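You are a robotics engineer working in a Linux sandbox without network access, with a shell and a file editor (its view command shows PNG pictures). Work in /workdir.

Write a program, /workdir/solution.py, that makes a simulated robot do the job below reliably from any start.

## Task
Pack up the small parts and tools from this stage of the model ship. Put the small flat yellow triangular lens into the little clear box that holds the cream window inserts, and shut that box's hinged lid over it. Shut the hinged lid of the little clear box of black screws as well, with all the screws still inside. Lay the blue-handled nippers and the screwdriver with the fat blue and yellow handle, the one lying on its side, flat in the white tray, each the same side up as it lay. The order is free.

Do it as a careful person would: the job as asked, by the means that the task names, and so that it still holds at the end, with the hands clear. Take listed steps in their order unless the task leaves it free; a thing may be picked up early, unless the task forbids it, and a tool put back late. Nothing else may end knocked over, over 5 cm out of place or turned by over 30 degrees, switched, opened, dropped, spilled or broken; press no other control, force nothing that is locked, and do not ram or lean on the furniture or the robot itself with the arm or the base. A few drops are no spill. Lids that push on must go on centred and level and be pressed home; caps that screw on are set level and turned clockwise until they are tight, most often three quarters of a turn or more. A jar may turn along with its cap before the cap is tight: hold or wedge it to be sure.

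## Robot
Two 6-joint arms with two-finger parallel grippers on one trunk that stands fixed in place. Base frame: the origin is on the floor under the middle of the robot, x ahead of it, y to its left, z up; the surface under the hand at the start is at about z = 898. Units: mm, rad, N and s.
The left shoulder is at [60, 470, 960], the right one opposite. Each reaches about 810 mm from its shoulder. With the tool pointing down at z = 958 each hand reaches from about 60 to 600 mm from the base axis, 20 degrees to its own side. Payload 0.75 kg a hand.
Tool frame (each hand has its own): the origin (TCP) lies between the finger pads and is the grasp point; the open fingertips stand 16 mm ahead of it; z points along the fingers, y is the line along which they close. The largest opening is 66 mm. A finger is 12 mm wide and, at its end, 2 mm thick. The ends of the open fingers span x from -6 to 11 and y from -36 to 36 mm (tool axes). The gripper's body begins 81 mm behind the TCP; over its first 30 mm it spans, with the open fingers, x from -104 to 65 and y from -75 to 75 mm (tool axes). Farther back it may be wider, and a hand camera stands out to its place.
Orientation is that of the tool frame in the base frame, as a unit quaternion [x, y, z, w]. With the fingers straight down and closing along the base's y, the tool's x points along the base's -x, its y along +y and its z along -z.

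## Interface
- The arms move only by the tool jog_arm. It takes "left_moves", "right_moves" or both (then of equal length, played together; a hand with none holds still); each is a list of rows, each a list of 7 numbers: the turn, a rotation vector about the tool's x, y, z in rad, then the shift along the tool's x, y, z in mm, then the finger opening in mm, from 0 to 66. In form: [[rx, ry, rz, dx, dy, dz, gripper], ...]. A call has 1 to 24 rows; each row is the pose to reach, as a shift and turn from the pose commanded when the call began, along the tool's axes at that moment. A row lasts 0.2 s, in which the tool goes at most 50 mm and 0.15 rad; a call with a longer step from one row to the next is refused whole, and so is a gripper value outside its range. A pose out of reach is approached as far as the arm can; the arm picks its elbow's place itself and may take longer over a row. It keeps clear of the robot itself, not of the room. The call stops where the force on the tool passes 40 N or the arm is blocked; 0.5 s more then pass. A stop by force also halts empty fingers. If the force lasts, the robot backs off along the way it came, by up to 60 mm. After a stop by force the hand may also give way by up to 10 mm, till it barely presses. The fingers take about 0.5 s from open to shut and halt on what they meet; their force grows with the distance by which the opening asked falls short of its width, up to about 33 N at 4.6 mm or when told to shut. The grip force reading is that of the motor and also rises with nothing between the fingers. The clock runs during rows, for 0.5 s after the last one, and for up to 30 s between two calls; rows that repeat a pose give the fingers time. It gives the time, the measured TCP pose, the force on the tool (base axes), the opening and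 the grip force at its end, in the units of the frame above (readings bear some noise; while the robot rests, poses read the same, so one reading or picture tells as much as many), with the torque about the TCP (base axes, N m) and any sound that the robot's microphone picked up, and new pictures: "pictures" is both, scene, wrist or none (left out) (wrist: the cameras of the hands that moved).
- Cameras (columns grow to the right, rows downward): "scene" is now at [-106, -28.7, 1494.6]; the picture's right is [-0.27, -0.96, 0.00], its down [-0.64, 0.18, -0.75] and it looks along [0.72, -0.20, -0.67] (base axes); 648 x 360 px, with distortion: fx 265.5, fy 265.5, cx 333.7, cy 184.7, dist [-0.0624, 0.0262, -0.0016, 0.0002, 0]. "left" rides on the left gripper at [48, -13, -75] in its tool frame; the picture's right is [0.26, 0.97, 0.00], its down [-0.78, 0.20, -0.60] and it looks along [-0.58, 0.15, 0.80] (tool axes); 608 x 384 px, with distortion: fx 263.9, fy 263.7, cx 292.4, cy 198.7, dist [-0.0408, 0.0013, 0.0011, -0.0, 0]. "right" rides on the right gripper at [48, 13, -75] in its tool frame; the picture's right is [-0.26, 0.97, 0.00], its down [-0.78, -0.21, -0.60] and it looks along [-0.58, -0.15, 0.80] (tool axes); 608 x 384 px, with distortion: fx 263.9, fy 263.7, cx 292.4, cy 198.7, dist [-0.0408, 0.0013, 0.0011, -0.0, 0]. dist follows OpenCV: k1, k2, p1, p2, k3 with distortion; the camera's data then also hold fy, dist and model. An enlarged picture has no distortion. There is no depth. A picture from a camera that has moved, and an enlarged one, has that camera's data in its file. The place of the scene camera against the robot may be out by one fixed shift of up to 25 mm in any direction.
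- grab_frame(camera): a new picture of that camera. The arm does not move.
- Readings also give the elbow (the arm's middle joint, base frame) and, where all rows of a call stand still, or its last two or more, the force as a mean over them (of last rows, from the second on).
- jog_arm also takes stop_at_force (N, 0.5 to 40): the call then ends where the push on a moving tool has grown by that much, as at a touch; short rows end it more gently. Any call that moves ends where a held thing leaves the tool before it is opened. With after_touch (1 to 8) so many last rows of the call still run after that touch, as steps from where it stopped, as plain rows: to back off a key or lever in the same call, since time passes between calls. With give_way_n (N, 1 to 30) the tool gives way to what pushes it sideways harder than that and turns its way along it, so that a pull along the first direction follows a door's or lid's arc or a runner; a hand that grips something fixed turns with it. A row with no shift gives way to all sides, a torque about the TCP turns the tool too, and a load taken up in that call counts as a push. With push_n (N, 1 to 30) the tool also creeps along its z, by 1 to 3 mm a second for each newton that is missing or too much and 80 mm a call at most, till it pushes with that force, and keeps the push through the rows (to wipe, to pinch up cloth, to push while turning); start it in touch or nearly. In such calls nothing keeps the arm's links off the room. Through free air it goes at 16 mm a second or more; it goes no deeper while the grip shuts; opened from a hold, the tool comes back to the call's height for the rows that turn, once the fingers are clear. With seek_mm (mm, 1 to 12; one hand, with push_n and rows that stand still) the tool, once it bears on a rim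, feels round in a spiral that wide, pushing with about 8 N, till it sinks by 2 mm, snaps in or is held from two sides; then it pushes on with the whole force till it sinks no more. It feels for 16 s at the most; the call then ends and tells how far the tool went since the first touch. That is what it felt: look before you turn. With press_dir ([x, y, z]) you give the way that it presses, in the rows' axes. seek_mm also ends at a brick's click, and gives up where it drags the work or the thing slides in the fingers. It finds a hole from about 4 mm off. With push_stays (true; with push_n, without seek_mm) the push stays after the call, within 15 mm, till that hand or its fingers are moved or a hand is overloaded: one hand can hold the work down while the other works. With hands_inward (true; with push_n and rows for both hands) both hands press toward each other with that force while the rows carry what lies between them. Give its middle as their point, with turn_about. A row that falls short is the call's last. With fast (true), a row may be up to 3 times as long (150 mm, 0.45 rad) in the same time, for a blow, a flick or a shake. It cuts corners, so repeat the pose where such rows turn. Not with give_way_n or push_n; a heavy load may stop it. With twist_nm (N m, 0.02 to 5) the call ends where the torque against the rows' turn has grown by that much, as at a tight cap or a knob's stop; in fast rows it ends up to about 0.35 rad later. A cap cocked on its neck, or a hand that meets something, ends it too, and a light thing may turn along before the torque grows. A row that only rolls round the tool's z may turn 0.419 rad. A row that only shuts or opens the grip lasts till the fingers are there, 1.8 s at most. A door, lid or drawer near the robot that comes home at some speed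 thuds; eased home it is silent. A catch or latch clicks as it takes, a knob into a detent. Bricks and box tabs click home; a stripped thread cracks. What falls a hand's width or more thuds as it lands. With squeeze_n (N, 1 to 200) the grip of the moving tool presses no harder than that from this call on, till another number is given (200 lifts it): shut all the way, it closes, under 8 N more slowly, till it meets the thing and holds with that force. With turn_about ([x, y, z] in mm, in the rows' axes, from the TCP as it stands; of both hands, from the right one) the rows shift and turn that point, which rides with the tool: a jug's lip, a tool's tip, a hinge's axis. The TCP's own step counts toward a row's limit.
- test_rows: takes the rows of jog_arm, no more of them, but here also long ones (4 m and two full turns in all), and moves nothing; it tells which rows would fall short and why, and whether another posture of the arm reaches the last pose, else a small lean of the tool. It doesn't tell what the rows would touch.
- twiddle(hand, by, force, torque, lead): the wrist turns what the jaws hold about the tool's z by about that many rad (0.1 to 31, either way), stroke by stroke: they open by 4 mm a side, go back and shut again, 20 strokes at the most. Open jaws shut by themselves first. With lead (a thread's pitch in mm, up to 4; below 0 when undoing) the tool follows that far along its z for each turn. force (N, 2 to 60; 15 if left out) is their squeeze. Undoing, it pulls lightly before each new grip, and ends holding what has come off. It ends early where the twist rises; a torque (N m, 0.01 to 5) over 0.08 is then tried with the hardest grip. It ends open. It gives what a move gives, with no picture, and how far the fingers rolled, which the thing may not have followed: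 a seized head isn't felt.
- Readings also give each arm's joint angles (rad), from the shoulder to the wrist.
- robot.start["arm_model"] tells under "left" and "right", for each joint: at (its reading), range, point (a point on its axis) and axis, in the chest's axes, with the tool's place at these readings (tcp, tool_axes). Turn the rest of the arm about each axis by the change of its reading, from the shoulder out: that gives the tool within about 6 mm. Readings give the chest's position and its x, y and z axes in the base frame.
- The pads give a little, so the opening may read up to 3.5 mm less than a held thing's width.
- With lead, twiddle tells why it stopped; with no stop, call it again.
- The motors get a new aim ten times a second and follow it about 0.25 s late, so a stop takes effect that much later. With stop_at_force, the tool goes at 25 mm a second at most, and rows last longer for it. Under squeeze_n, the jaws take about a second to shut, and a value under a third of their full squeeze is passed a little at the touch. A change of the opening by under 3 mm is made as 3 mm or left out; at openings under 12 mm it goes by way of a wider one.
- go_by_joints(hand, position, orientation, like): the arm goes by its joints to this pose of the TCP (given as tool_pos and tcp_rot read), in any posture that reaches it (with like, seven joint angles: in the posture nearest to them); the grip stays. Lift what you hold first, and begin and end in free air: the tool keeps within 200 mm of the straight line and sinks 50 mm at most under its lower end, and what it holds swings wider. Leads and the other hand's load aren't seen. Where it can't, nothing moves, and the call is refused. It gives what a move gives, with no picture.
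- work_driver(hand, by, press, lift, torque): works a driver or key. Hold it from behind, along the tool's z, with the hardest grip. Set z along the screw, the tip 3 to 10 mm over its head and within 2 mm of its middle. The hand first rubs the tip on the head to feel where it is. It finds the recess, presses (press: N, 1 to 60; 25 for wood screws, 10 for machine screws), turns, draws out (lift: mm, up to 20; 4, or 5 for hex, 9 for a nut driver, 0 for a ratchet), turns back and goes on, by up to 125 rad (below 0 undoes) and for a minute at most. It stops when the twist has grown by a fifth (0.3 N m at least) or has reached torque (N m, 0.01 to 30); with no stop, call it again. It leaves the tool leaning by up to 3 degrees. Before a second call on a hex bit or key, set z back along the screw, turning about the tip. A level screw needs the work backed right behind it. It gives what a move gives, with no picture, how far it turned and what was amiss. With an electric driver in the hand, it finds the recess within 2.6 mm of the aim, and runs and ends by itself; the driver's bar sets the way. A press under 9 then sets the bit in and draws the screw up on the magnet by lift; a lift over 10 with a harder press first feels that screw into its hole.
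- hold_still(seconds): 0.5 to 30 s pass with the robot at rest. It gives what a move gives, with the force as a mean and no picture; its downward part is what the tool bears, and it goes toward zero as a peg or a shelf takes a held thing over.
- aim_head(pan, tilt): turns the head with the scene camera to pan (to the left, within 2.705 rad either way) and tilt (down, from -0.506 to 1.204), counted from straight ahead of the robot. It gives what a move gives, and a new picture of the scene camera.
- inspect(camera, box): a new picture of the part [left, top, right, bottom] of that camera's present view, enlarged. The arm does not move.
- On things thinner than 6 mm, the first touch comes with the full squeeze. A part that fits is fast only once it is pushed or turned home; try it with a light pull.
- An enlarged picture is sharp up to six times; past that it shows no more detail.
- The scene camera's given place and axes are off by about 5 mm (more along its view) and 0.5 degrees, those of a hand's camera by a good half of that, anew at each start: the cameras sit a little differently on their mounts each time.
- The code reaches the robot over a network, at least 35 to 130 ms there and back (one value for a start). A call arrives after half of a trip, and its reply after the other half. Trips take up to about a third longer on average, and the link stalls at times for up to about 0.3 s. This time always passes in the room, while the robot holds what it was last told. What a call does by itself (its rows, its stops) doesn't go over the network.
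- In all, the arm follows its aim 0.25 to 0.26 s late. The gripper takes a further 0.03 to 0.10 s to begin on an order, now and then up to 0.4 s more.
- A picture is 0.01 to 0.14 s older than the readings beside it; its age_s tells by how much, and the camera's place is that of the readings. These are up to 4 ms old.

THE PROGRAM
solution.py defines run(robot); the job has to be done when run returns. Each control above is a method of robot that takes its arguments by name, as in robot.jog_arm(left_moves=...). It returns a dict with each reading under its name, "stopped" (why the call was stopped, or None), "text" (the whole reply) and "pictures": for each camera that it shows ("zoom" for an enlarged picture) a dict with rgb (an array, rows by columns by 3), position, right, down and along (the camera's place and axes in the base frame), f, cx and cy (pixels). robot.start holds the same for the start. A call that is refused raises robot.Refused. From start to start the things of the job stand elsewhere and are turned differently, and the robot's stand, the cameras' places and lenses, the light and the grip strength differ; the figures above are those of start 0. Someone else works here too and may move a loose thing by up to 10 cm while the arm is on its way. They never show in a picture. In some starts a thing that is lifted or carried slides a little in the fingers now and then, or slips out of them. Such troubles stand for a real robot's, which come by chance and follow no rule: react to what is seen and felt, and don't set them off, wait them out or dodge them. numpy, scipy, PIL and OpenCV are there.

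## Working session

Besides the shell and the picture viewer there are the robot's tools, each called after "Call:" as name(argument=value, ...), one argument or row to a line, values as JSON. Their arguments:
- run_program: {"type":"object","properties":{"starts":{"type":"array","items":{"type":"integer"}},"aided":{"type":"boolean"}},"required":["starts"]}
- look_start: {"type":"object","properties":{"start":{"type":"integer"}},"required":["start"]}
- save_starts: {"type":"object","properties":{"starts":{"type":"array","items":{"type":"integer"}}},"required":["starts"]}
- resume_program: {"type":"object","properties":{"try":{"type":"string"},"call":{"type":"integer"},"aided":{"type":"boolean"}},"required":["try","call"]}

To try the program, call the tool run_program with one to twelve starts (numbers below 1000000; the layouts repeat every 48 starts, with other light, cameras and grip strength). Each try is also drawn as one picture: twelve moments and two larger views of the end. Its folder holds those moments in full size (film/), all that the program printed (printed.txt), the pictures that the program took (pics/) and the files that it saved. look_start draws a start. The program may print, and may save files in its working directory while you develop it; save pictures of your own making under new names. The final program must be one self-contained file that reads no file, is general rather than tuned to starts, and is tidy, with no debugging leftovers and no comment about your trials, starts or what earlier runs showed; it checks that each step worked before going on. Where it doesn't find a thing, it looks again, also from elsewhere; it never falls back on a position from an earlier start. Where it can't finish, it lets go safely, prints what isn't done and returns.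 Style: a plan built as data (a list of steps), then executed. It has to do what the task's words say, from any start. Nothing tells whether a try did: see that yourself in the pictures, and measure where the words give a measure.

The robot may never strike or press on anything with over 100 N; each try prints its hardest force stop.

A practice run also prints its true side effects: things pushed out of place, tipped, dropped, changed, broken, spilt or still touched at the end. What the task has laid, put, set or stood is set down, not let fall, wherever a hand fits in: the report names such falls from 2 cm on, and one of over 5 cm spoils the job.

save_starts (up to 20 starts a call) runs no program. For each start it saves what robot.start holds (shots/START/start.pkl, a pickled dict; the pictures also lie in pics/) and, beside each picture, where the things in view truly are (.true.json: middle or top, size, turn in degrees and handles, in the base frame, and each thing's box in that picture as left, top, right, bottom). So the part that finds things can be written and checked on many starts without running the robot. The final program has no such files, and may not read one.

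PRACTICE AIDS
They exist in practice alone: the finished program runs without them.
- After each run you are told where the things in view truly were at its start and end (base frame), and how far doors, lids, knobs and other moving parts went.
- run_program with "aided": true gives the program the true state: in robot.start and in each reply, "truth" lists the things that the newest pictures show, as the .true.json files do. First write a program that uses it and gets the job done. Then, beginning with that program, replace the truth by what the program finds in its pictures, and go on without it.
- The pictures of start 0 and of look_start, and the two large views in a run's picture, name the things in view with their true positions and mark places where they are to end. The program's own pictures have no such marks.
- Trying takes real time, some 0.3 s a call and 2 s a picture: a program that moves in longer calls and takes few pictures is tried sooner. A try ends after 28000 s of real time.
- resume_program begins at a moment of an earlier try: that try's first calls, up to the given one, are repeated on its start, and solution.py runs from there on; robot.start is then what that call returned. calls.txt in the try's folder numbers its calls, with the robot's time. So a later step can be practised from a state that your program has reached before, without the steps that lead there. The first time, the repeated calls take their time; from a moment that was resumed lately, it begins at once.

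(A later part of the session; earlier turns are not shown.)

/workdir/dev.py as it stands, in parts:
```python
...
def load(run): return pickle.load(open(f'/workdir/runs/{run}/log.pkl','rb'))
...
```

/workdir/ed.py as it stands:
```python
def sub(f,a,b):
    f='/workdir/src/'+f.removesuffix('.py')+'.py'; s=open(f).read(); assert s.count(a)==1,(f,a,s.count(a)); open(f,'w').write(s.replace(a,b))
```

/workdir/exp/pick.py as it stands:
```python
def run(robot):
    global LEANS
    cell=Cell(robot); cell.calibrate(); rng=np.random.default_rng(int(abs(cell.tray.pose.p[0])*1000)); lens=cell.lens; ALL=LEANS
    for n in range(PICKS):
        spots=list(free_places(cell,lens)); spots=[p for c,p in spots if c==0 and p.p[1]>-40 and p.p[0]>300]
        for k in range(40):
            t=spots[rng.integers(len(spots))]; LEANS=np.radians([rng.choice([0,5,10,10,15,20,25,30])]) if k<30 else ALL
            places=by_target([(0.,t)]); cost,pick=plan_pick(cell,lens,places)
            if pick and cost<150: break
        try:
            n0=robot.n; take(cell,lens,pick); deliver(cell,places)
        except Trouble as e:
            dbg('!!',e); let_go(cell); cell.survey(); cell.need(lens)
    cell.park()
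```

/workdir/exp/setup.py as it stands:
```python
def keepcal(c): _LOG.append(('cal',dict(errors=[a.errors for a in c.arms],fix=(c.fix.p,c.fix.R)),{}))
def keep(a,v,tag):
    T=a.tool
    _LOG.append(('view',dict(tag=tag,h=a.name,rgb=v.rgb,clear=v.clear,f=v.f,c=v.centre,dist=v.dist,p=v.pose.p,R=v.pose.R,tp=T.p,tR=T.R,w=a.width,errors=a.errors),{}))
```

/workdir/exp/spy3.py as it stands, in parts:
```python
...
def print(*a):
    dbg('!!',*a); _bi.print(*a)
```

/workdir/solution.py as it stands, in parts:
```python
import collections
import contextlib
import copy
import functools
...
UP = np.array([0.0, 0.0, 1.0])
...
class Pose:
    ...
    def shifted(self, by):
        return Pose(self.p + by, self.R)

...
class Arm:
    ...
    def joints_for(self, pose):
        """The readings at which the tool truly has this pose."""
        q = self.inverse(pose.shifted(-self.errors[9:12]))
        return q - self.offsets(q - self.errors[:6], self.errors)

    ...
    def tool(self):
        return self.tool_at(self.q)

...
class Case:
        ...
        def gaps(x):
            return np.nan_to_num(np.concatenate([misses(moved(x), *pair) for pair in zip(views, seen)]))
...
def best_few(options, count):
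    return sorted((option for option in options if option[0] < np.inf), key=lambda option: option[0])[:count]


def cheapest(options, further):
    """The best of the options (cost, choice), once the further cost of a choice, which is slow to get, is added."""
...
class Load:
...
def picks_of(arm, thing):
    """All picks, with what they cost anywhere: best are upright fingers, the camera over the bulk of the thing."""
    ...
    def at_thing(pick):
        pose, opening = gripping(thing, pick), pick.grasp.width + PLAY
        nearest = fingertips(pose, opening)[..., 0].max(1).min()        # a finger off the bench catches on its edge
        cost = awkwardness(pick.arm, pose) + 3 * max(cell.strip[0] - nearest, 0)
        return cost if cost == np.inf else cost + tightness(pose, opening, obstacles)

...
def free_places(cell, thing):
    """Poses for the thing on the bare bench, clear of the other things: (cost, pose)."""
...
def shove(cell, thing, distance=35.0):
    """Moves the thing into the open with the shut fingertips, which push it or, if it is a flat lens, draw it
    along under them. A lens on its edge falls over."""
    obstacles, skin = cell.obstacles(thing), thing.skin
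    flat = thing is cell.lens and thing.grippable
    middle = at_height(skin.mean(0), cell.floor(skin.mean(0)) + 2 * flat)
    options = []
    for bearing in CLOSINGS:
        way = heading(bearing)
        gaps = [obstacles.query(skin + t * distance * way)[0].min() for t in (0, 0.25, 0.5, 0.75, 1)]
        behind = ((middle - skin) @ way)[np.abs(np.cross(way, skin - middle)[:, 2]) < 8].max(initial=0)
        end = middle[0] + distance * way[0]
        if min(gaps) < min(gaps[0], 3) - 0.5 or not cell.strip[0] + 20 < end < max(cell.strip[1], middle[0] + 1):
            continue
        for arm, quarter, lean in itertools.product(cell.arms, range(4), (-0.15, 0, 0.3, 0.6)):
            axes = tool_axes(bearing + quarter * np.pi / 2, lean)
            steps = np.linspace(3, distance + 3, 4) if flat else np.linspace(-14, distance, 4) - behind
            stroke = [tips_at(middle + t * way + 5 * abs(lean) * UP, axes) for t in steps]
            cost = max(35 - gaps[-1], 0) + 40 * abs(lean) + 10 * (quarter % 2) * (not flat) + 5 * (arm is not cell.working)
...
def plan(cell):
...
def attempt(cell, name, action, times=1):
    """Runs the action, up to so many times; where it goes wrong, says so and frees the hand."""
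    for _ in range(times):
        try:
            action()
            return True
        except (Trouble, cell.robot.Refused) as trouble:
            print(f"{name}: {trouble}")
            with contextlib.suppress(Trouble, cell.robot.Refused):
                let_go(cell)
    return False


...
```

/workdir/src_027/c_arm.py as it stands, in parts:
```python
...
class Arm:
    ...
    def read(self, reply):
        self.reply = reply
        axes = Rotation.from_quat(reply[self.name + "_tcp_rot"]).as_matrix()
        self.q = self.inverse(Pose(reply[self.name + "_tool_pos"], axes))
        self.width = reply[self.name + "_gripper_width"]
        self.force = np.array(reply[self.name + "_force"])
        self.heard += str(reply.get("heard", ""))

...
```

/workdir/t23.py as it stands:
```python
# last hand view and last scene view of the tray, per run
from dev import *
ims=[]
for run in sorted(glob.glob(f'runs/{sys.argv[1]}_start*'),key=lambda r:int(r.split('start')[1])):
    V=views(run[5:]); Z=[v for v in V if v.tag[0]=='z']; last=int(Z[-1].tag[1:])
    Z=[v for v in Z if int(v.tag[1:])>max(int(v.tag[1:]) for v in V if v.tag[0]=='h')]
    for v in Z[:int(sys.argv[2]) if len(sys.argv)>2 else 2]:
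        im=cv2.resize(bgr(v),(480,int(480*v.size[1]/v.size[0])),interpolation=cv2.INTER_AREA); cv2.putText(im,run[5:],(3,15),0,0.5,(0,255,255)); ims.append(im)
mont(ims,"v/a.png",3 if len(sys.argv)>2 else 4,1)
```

```bash
cd /workdir; python3 t23.py 028; for s in 97 109 112 107 110; do echo "#### $s"; sed -n '/lay the nippers in the tray: DROP/,$p' runs/028_start$s/out.txt | grep -E "ROLLED|take|!!|release|SHOVE|TILT|box|screws" | cut -c1-110 | tr '\n' ';' | cut -c1-1900; echo; done
```

```text
#### 97
!! lay the nippers in the tray: DROP; ROLLED -48;take 217 nippers right lean 5 roll 0 flip 3 [38. 20.  4.];take 224 nippers right lean 10 roll 0 flip 3 [38. 20.  4.]; glance nippers 20 0.87 [ 482.6 -194.9   21.3] -163 d [-2.2  2.9] 1.7  TILT 10 ; glance nippers 20 0.92 [ 482.8 -193.8   21.4] -163 d [0.2 1.2] 0.4  TILT 10 ;release 247 [ 470.7 -256.9    3.5] low 3.3; ROLLED -48;take 254 screwdriver right lean 0 roll -24 flip 3 [-28.   0.  12.];!! keep the screwdriver the same side up: DROP; ROLLED -9;take 279 screwdriver right lean 0 roll 0 flip 3 [-28.   0.  12.];release 301 [ 422.5 -259.5    3.9] low 3.8; ROLLED 15;

#### 109
!! lay the nippers in the tray: DROP; find nippers 25 0.76 [492.6  -7.3   3.2] -103 d [  1.2 -23.7] -13.5  TILT 14 ;take 228 nippers right lean 30 roll 0 flip 3 [ 38. -20.   4.]; glance nippers 20 0.83 [492.7  -8.4   3.2] -102 d [ 0.1 -1.1] 1.1  TILT 14 ; glance nippers 20 0.79 [492.1  -9.    3.4] -102 d [-0.6 -0.6] 0.2  TILT 14 ;release 259 [ 472.3 -157.4    4.8] low 4.6;take 268 screwdriver right lean 0 roll 0 flip 3 [-28.   0.  12.];!! lay the screwdriver in the tray: DROP; find ewdriver None 0.77 [ 354.4 -134.    13.5] -9 d [ 32.4 -68.6] 6.7  TILT 21 ;take 302 screwdriver right lean 0 roll 0 flip 3 [-28.   0.  12.]; glance ewdriver 20 0.91 [ 350.9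 -134.1   12.6] -9 d [-3.6 -0.1] -0.4  TILT 21 ; glance ewdriver 20 0.89 [ 351.1 -134.1   12.7] -9 d [ 0.2 -0. ] -0.0  TILT 21 ;release 329 [ 427.1 -161.     3.3] low 3.3;

#### 112
!! lay the nippers in the tray: DROP;take 213 nippers right lean 5 roll 0 flip 3 [38. 20.  4.];release 238 [ 480.2 -155.5    4.1] low 3.9; find nippers 25 0.83 [ 474.7 -161.8    2.7] 177 d [-5.8 -6.2] -2.7  TILT 9 ;take 256 nippers right lean 5 roll 0 flip 3 [38. 20.  4.]; glance nippers 20 0.98 [ 473.2 -161.     2.7] 178 d [-1.5  0.8] 0.2  TILT 9 ; glance nippers 20 0.97 [ 473.6 -161.     2.6] 177 d [0.4 0.1] -0.1  TILT 9 ;release 281 [ 483.6 -154.4    7.8] low 7.5;take 299 screwdriver right lean 0 roll 0 flip 3 [-28.   0.  12.];!! lay the screwdriver in the tray: DROP;take 332 screwdriver right lean 0 roll 0 flip 3 [-28.   0.  12.];release 355 [ 434.1 -157.2    4. ] low 4.0;

#### 107
!! lay the nippers in the tray: DROP;take 268 nippers right lean 30 roll 0 flip 0 [38. 20.  4.];release 298 [ 439.5 -262.     4.5] low 4.3;take 305 screwdriver right lean 0 roll 0 flip 3 [-28.   0.  12.];!! lay the screwdriver in the tray: DROP; ROLLED -87;take 338 screwdriver right lean 10 roll 0 flip 3 [-28.   0.  12.];release 359 [ 342.2 -177.9   -1. ] low -1.0; ROLLED -141;take 368 screwdriver right lean 0 roll -26 flip 0 [-28.   0.  12.];release 393 [ 331.5 -177.3    4. ] low -0.5; ROLLED -141;take 402 screwdriver right lean 0 roll -26 flip 0 [-28.   0.  12.];release 426 [ 331.4 -178.8    5.4] low 0.9; ROLLED -90;take 435 screwdriver right lean 0 roll -26 flip 0 [-28.   0.  12.];release 461 [ 332.3 -177.4    5.7] low 0.9;take 470 screwdriver right lean 0 roll 0 flip 3 [-28.   0.  12.];release 492 [ 487.5 -254.5    3.8] low 3.7; ROLLED -66;take 499 screwdriver right lean 5 roll 0 flip 3 [-46.   0.  12.];release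 525 [ 339.8 -182.    -0.7] low -0.6; ROLLED -66;take 533 screwdriver right lean 0 roll -26 flip 3 [-28.   0.  12.];release 559 [ 348.8 -187.1    4. ] low -0.5; ROLLED 36;take 567 screwdriver right lean 0 roll 18 flip 3 [-28.   0.  12.];release 592 [ 333.8 -178.5    2.2] low 0.1;take 600 screwdriver right lean 0 roll 0 flip 3 [-28.   0.  12.];release 622 [ 489.9 -260.4    5.6] low 5.7;

#### 110
!! lay the nippers in the tray: DROP; find nippers None 0.82 [ 397.8 -237.5    3.7] -5 d [ -41.8 -174.9] -5.7  TILT 14 ;take 232 nippers right lean 0 roll 0 flip 3 [ 38. -20.   4.]; glance nippers 20 0.95 [ 394.6 -235.4    3.8] -5 d [-3.2  2.1] 0.2  TILT 14 ; glance nippers 20 0.94 [ 394.  -235.2    3.8] -5 d [-0.6  0.2] -0.2  TILT 14 ;release 258 [ 390.1 -262.8    3.1] low 2.9;take 267 screwdriver right lean 0 roll 0 flip 3 [-28.   0.  12.];!! lay the screwdriver in the tray: DROP; find f screws 25 0.88 [417.6 -86.3   0. ] -92 d [27.9 28.4] -1.7 lid 0  ; ROLLED -75;take 299 screwdriver right lean 0 roll -13 flip 3 [-28.   0.  12.];release 326 [ 359.3 -145.4    0.9] low -0.3; ROLLED -117;take 335 screwdriver right lean -5 roll -26 flip 3 [-28.   0.  12.];release 364 [ 358.2 -139.8    4.5] low 0.1; ROLLED -126;take 373 screwdriver right lean -10 roll -26 flip 3 [-28.   0.  12.];release 397 [ 358.8 -139.8    4.7] low 0.2; ROLLED -129;take 406 screwdriver right lean -5 roll -26 flip 3 [-28.   0.  12.];release 432 [ 358.2 -139.6    4.4] low -0.2; ROLLED -96;take 441 screwdriver right lean -10 roll -26 flip 3 [-28.   0.  12.];release 466 [ 358.6 -140.9    5. ] low 0.5; ROLLED -99;take 475 screwdriver right lean -10 roll -26 flip 3 [-28.   0.  12.];release 500 [ 358.4 -140.1    4.5] low 0.1;take 509 screwdriver right lean 0 roll 0 flip 3 [-28.   0.  12.];release 531 [ 437.6 -265.4    4.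 ] low 3.9; ROLLED -9;
```

View /workdir/v/a.png

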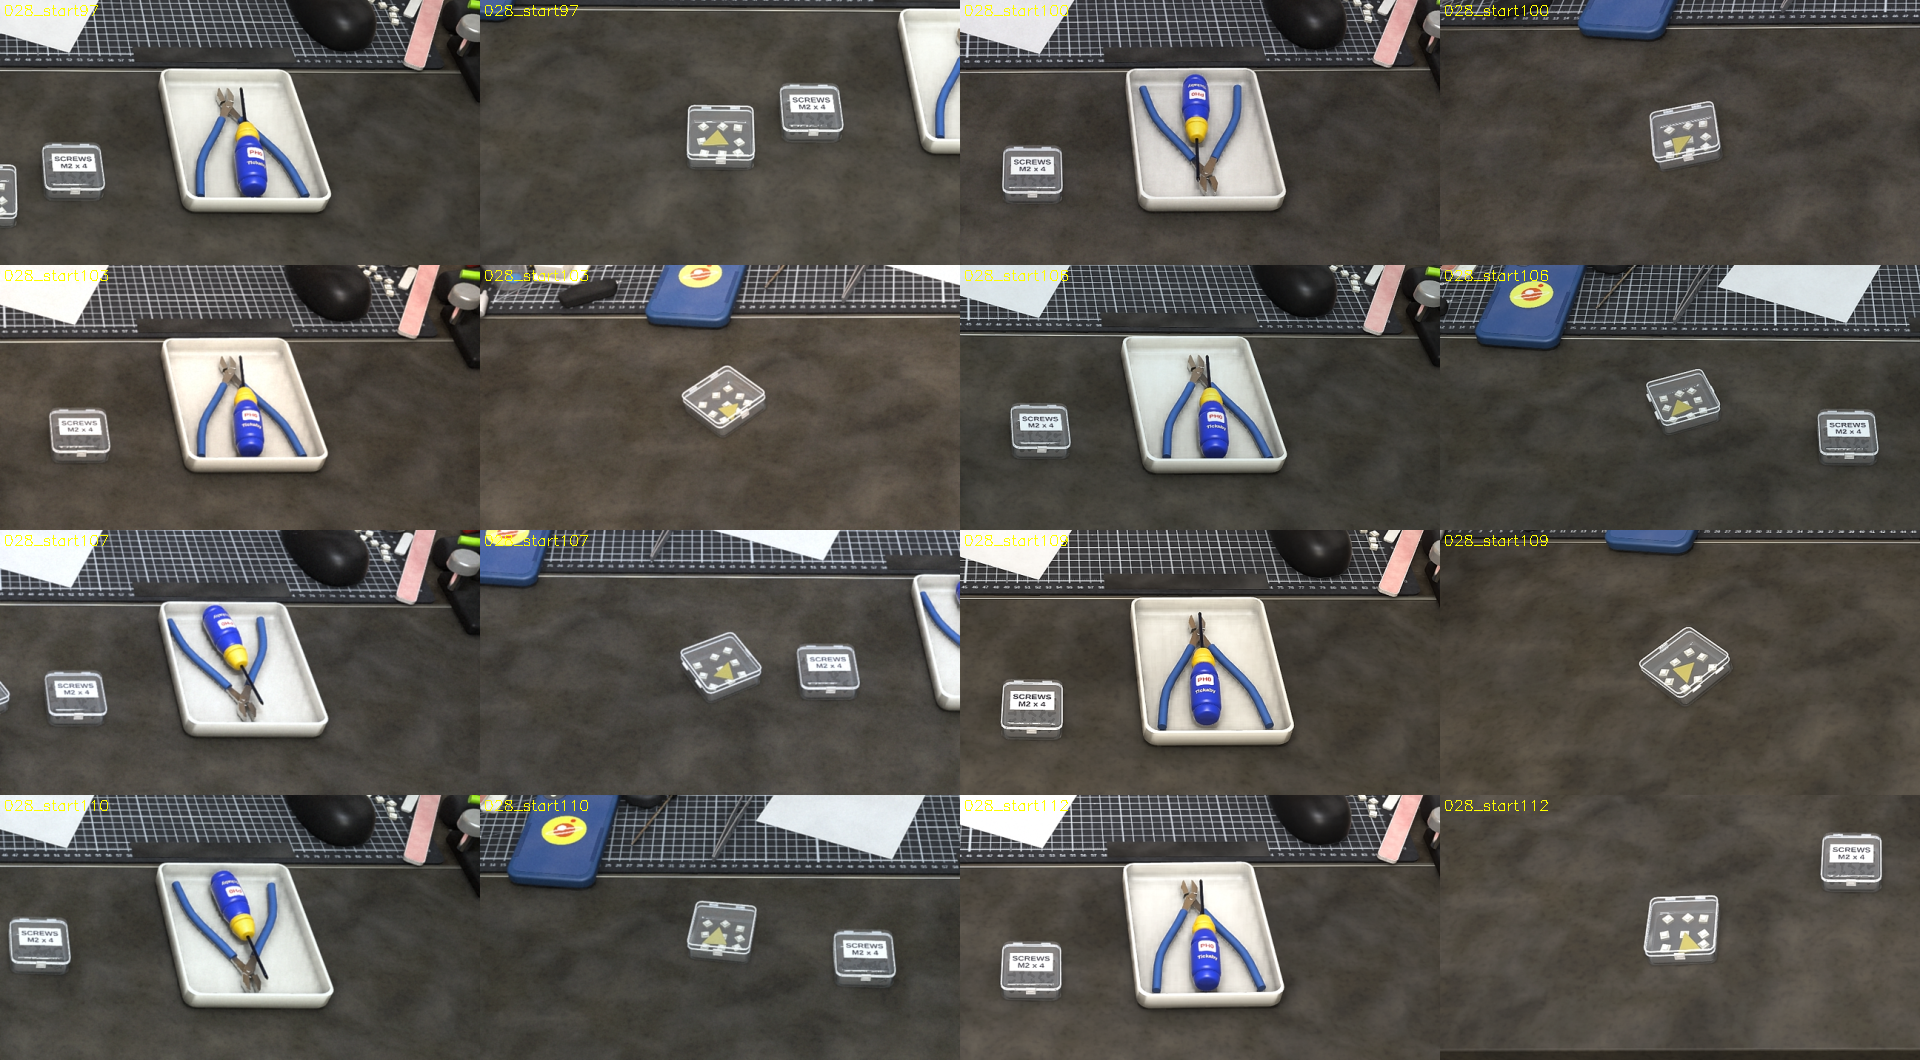

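```bash
cd /workdir; grep -l Traceback runs/*/out.txt | xargs -I{} sh -c 'echo {}; tail -2 {} | head -1' | cut -c1-160 | tail -20; python3 -m pyflakes --version; cat src/*.py > /tmp/all.py; python3 - <<'E'
import ast,re,collections
s=open('/tmp/all.py').read(); t=ast.parse(s)
words=collections.Counter(re.findall(r'[A-Za-z_]\w*',s))
names=set()
for n in ast.walk(t):
    if isinstance(n,(ast.FunctionDef,ast.ClassDef)): names.add(n.name)
    if isinstance(n,ast.Name) and isinstance(n.ctx,ast.Store): names.add(n.id)
    if isinstance(n,ast.Attribute) and isinstance(n.ctx,ast.Store): names.add(n.attr)
    if isinstance(n,ast.arg): names.add(n.arg)
print([n for n in names if words[n]<2])
print([(i+1,len(l)) for i,l in enumerate(s.split('\n')) if len(l)>120])
E
```

```text
runs/007_start1/out.txt
<run_path>.Trouble: the right arm was stopped: stopped in row 7 (right hand): the force on the tool passed its limit at 40 N (the readings are from after the st
runs/015_start29/out.txt
KeyError: 'left'
['force', '__matmul__', '__call__']
[(505, 123), (1487, 121), (1593, 124), (1623, 123)]
python3.13: No module named pyflakes
```

```bash
cd /workdir; sed -n '505p;1487p;1593p;1623p' /tmp/all.py; grep -n "\.force" src/*.py exp/spy*.py exp/drop*.py exp/pick.py exp/setup.py
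```

```text
            self.going, goal = np.sign(down) * (np.abs(down) > 0.0005), self.joints_for(pose.shifted(-(depth + 1.25) * UP))
    options = [best_few([(cost + at_thing(pick), pick) for cost, pick in picks_of(arm, thing)], 16) for arm in cell.arms]
            spare = [(cost + np.linalg.norm(arm.tool.p - pose.p) / 5, pose) for cost, pose in free_places(cell, load.thing)]
            cost = max(35 - gaps[-1], 0) + 40 * abs(lean) + 10 * (quarter % 2) * (not flat) + 5 * (arm is not cell.working)
src/c_arm.py:103:        self.force = np.array(reply[self.name + "_force"])
```

```bash
cd /workdir; python3 - <<'E'
from ed import sub
sub('c_arm','''        self.force = np.array(reply[self.name + "_force"])
''','')
sub('c_arm','''            self.going, goal = np.sign(down) * (np.abs(down) > 0.0005), self.joints_for(pose.shifted(-(depth + 1.25) * UP))
''','''            self.going = np.sign(down) * (np.abs(down) > 0.0005)
            goal = self.joints_for(pose.shifted(-(depth + 1.25) * UP))
''')
sub('j_carry','''    options = [best_few([(cost + at_thing(pick), pick) for cost, pick in picks_of(arm, thing)], 16) for arm in cell.arms]
    return cheapest(sum(options, []), onward)
''','''    options = []
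    for arm in cell.arms:
        options += best_few([(cost + at_thing(pick), pick) for cost, pick in picks_of(arm, thing)], 16)
    return cheapest(options, onward)
''')
sub('j_carry','''            spare = [(cost + np.linalg.norm(arm.tool.p - pose.p) / 5, pose) for cost, pose in free_places(cell, load.thing)]
''','''            spare = [(cost + np.linalg.norm(arm.tool.p - pose.p) / 5, pose)
                     for cost, pose in free_places(cell, load.thing)]
''')
sub('j_carry','''            cost = max(35 - gaps[-1], 0) + 40 * abs(lean) + 10 * (quarter % 2) * (not flat) + 5 * (arm is not cell.working)
''','''            cost = max(35 - gaps[-1], 0) + 40 * abs(lean) + 10 * (quarter % 2) * (not flat)
            cost += 5 * (arm is not cell.working)
''')
sub('k_plan','''    """Runs the action, up to so many times; where it goes wrong, says so and frees the hand."""
    for _ in range(times):
        try:
            action()
            return True
        except (Trouble, cell.robot.Refused) as trouble:
            print(f"{name}: {trouble}")
            with contextlib.suppress(Trouble, cell.robot.Refused):
''','''    """Runs the action, up to so many times; where it goes wrong, says so and frees the hand."""
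    troubles = (Trouble, cell.robot.Refused, ValueError, cv2.error)     # the last two: a picture that can't be read
    for _ in range(times):
        try:
            action()
            return True
        except troubles as trouble:
            print(f"{name}: {trouble}")
            with contextlib.suppress(*troubles):
''')
sub('a_geom','''import collections
import contextlib
''','''"""Packs up the small parts and tools of the model ship.

The robot first maps the bench top with its scene camera and calibrates both arms against that map.
It then works through the steps in plan(). After each attempt it looks at the bench again, and a step
counts as done only when the pictures, and for a lid its click, bear that out.
"""

import collections
import contextlib
''')
E
cat src/*.py > solution.py; python3 -c "import solution"; wc -l solution.py; grep -n -i -E "dbg|debug|trial|run 0|start [0-9]|truth|open\(|pickle" solution.py; grep -n "#" solution.py | grep -v -- "-----" | sed 's/^\([0-9]*\):.*#/\1 #/' | cut -c1-140
```

```text
1799 solution.py
21 # height of the bench top
23 # weighs a shift and a turn alike
96 # 0 where the fingers are
187 # The arms' readings are degrees off. The mottled bench top, mapped by the scene camera,
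188 # tells the true pose of a hand camera in each picture.
190 # the part of the bench that is mapped
222 # cell size: the band of the pattern
359 # -- kinematics
411 # -- readings
430 # -- motion
645 # heights over the bench
676 # how thick a lid is
679 # bead: where in a lid its light line runs
680 # from the hinge to the free edge
702 # midway between the fingertips, in the tool's frame
725 # from where on a pixel counts as such
726 # least step, value
727 # how far a fit may shift and turn a thing
881 # The fingertips go so deep under the point; a grasp with a cost is for when the usual one can't be had.
883 # the least support at which a thing counts as found
888 # the heights, other than the bench's, at which it may lie
892 # it lies so that fingers can take it
893 # the headings along which they have closed on it in vain
894 # the places at which a hand's camera has failed to make it out
1003 # how far it has turned about its axis since the start
1004 # where round the handle its white label was at the start
1021 # two beside the label, the rest on it
1103 # fingertips so high pass over everything
1160 # the one arm that is out of its parking place
1161 # what it holds
1176 # between these x the bench top is there, and bare
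1179 # the clutter behind has much yellow in it
1182 # -- looking
1259 # -- moving
1356 # things are carried low: so high is their underside
1357 # the fingers open by so much more than a thing is wide
1358 # how readily a thing shifts and turns between the pads
1487 # a finger off the bench catches on its edge
1523 # a finger sticks to the ground that it bears on
1693 # the lid is shut only over the lens
1766 # the last two: a picture that can't be read
```

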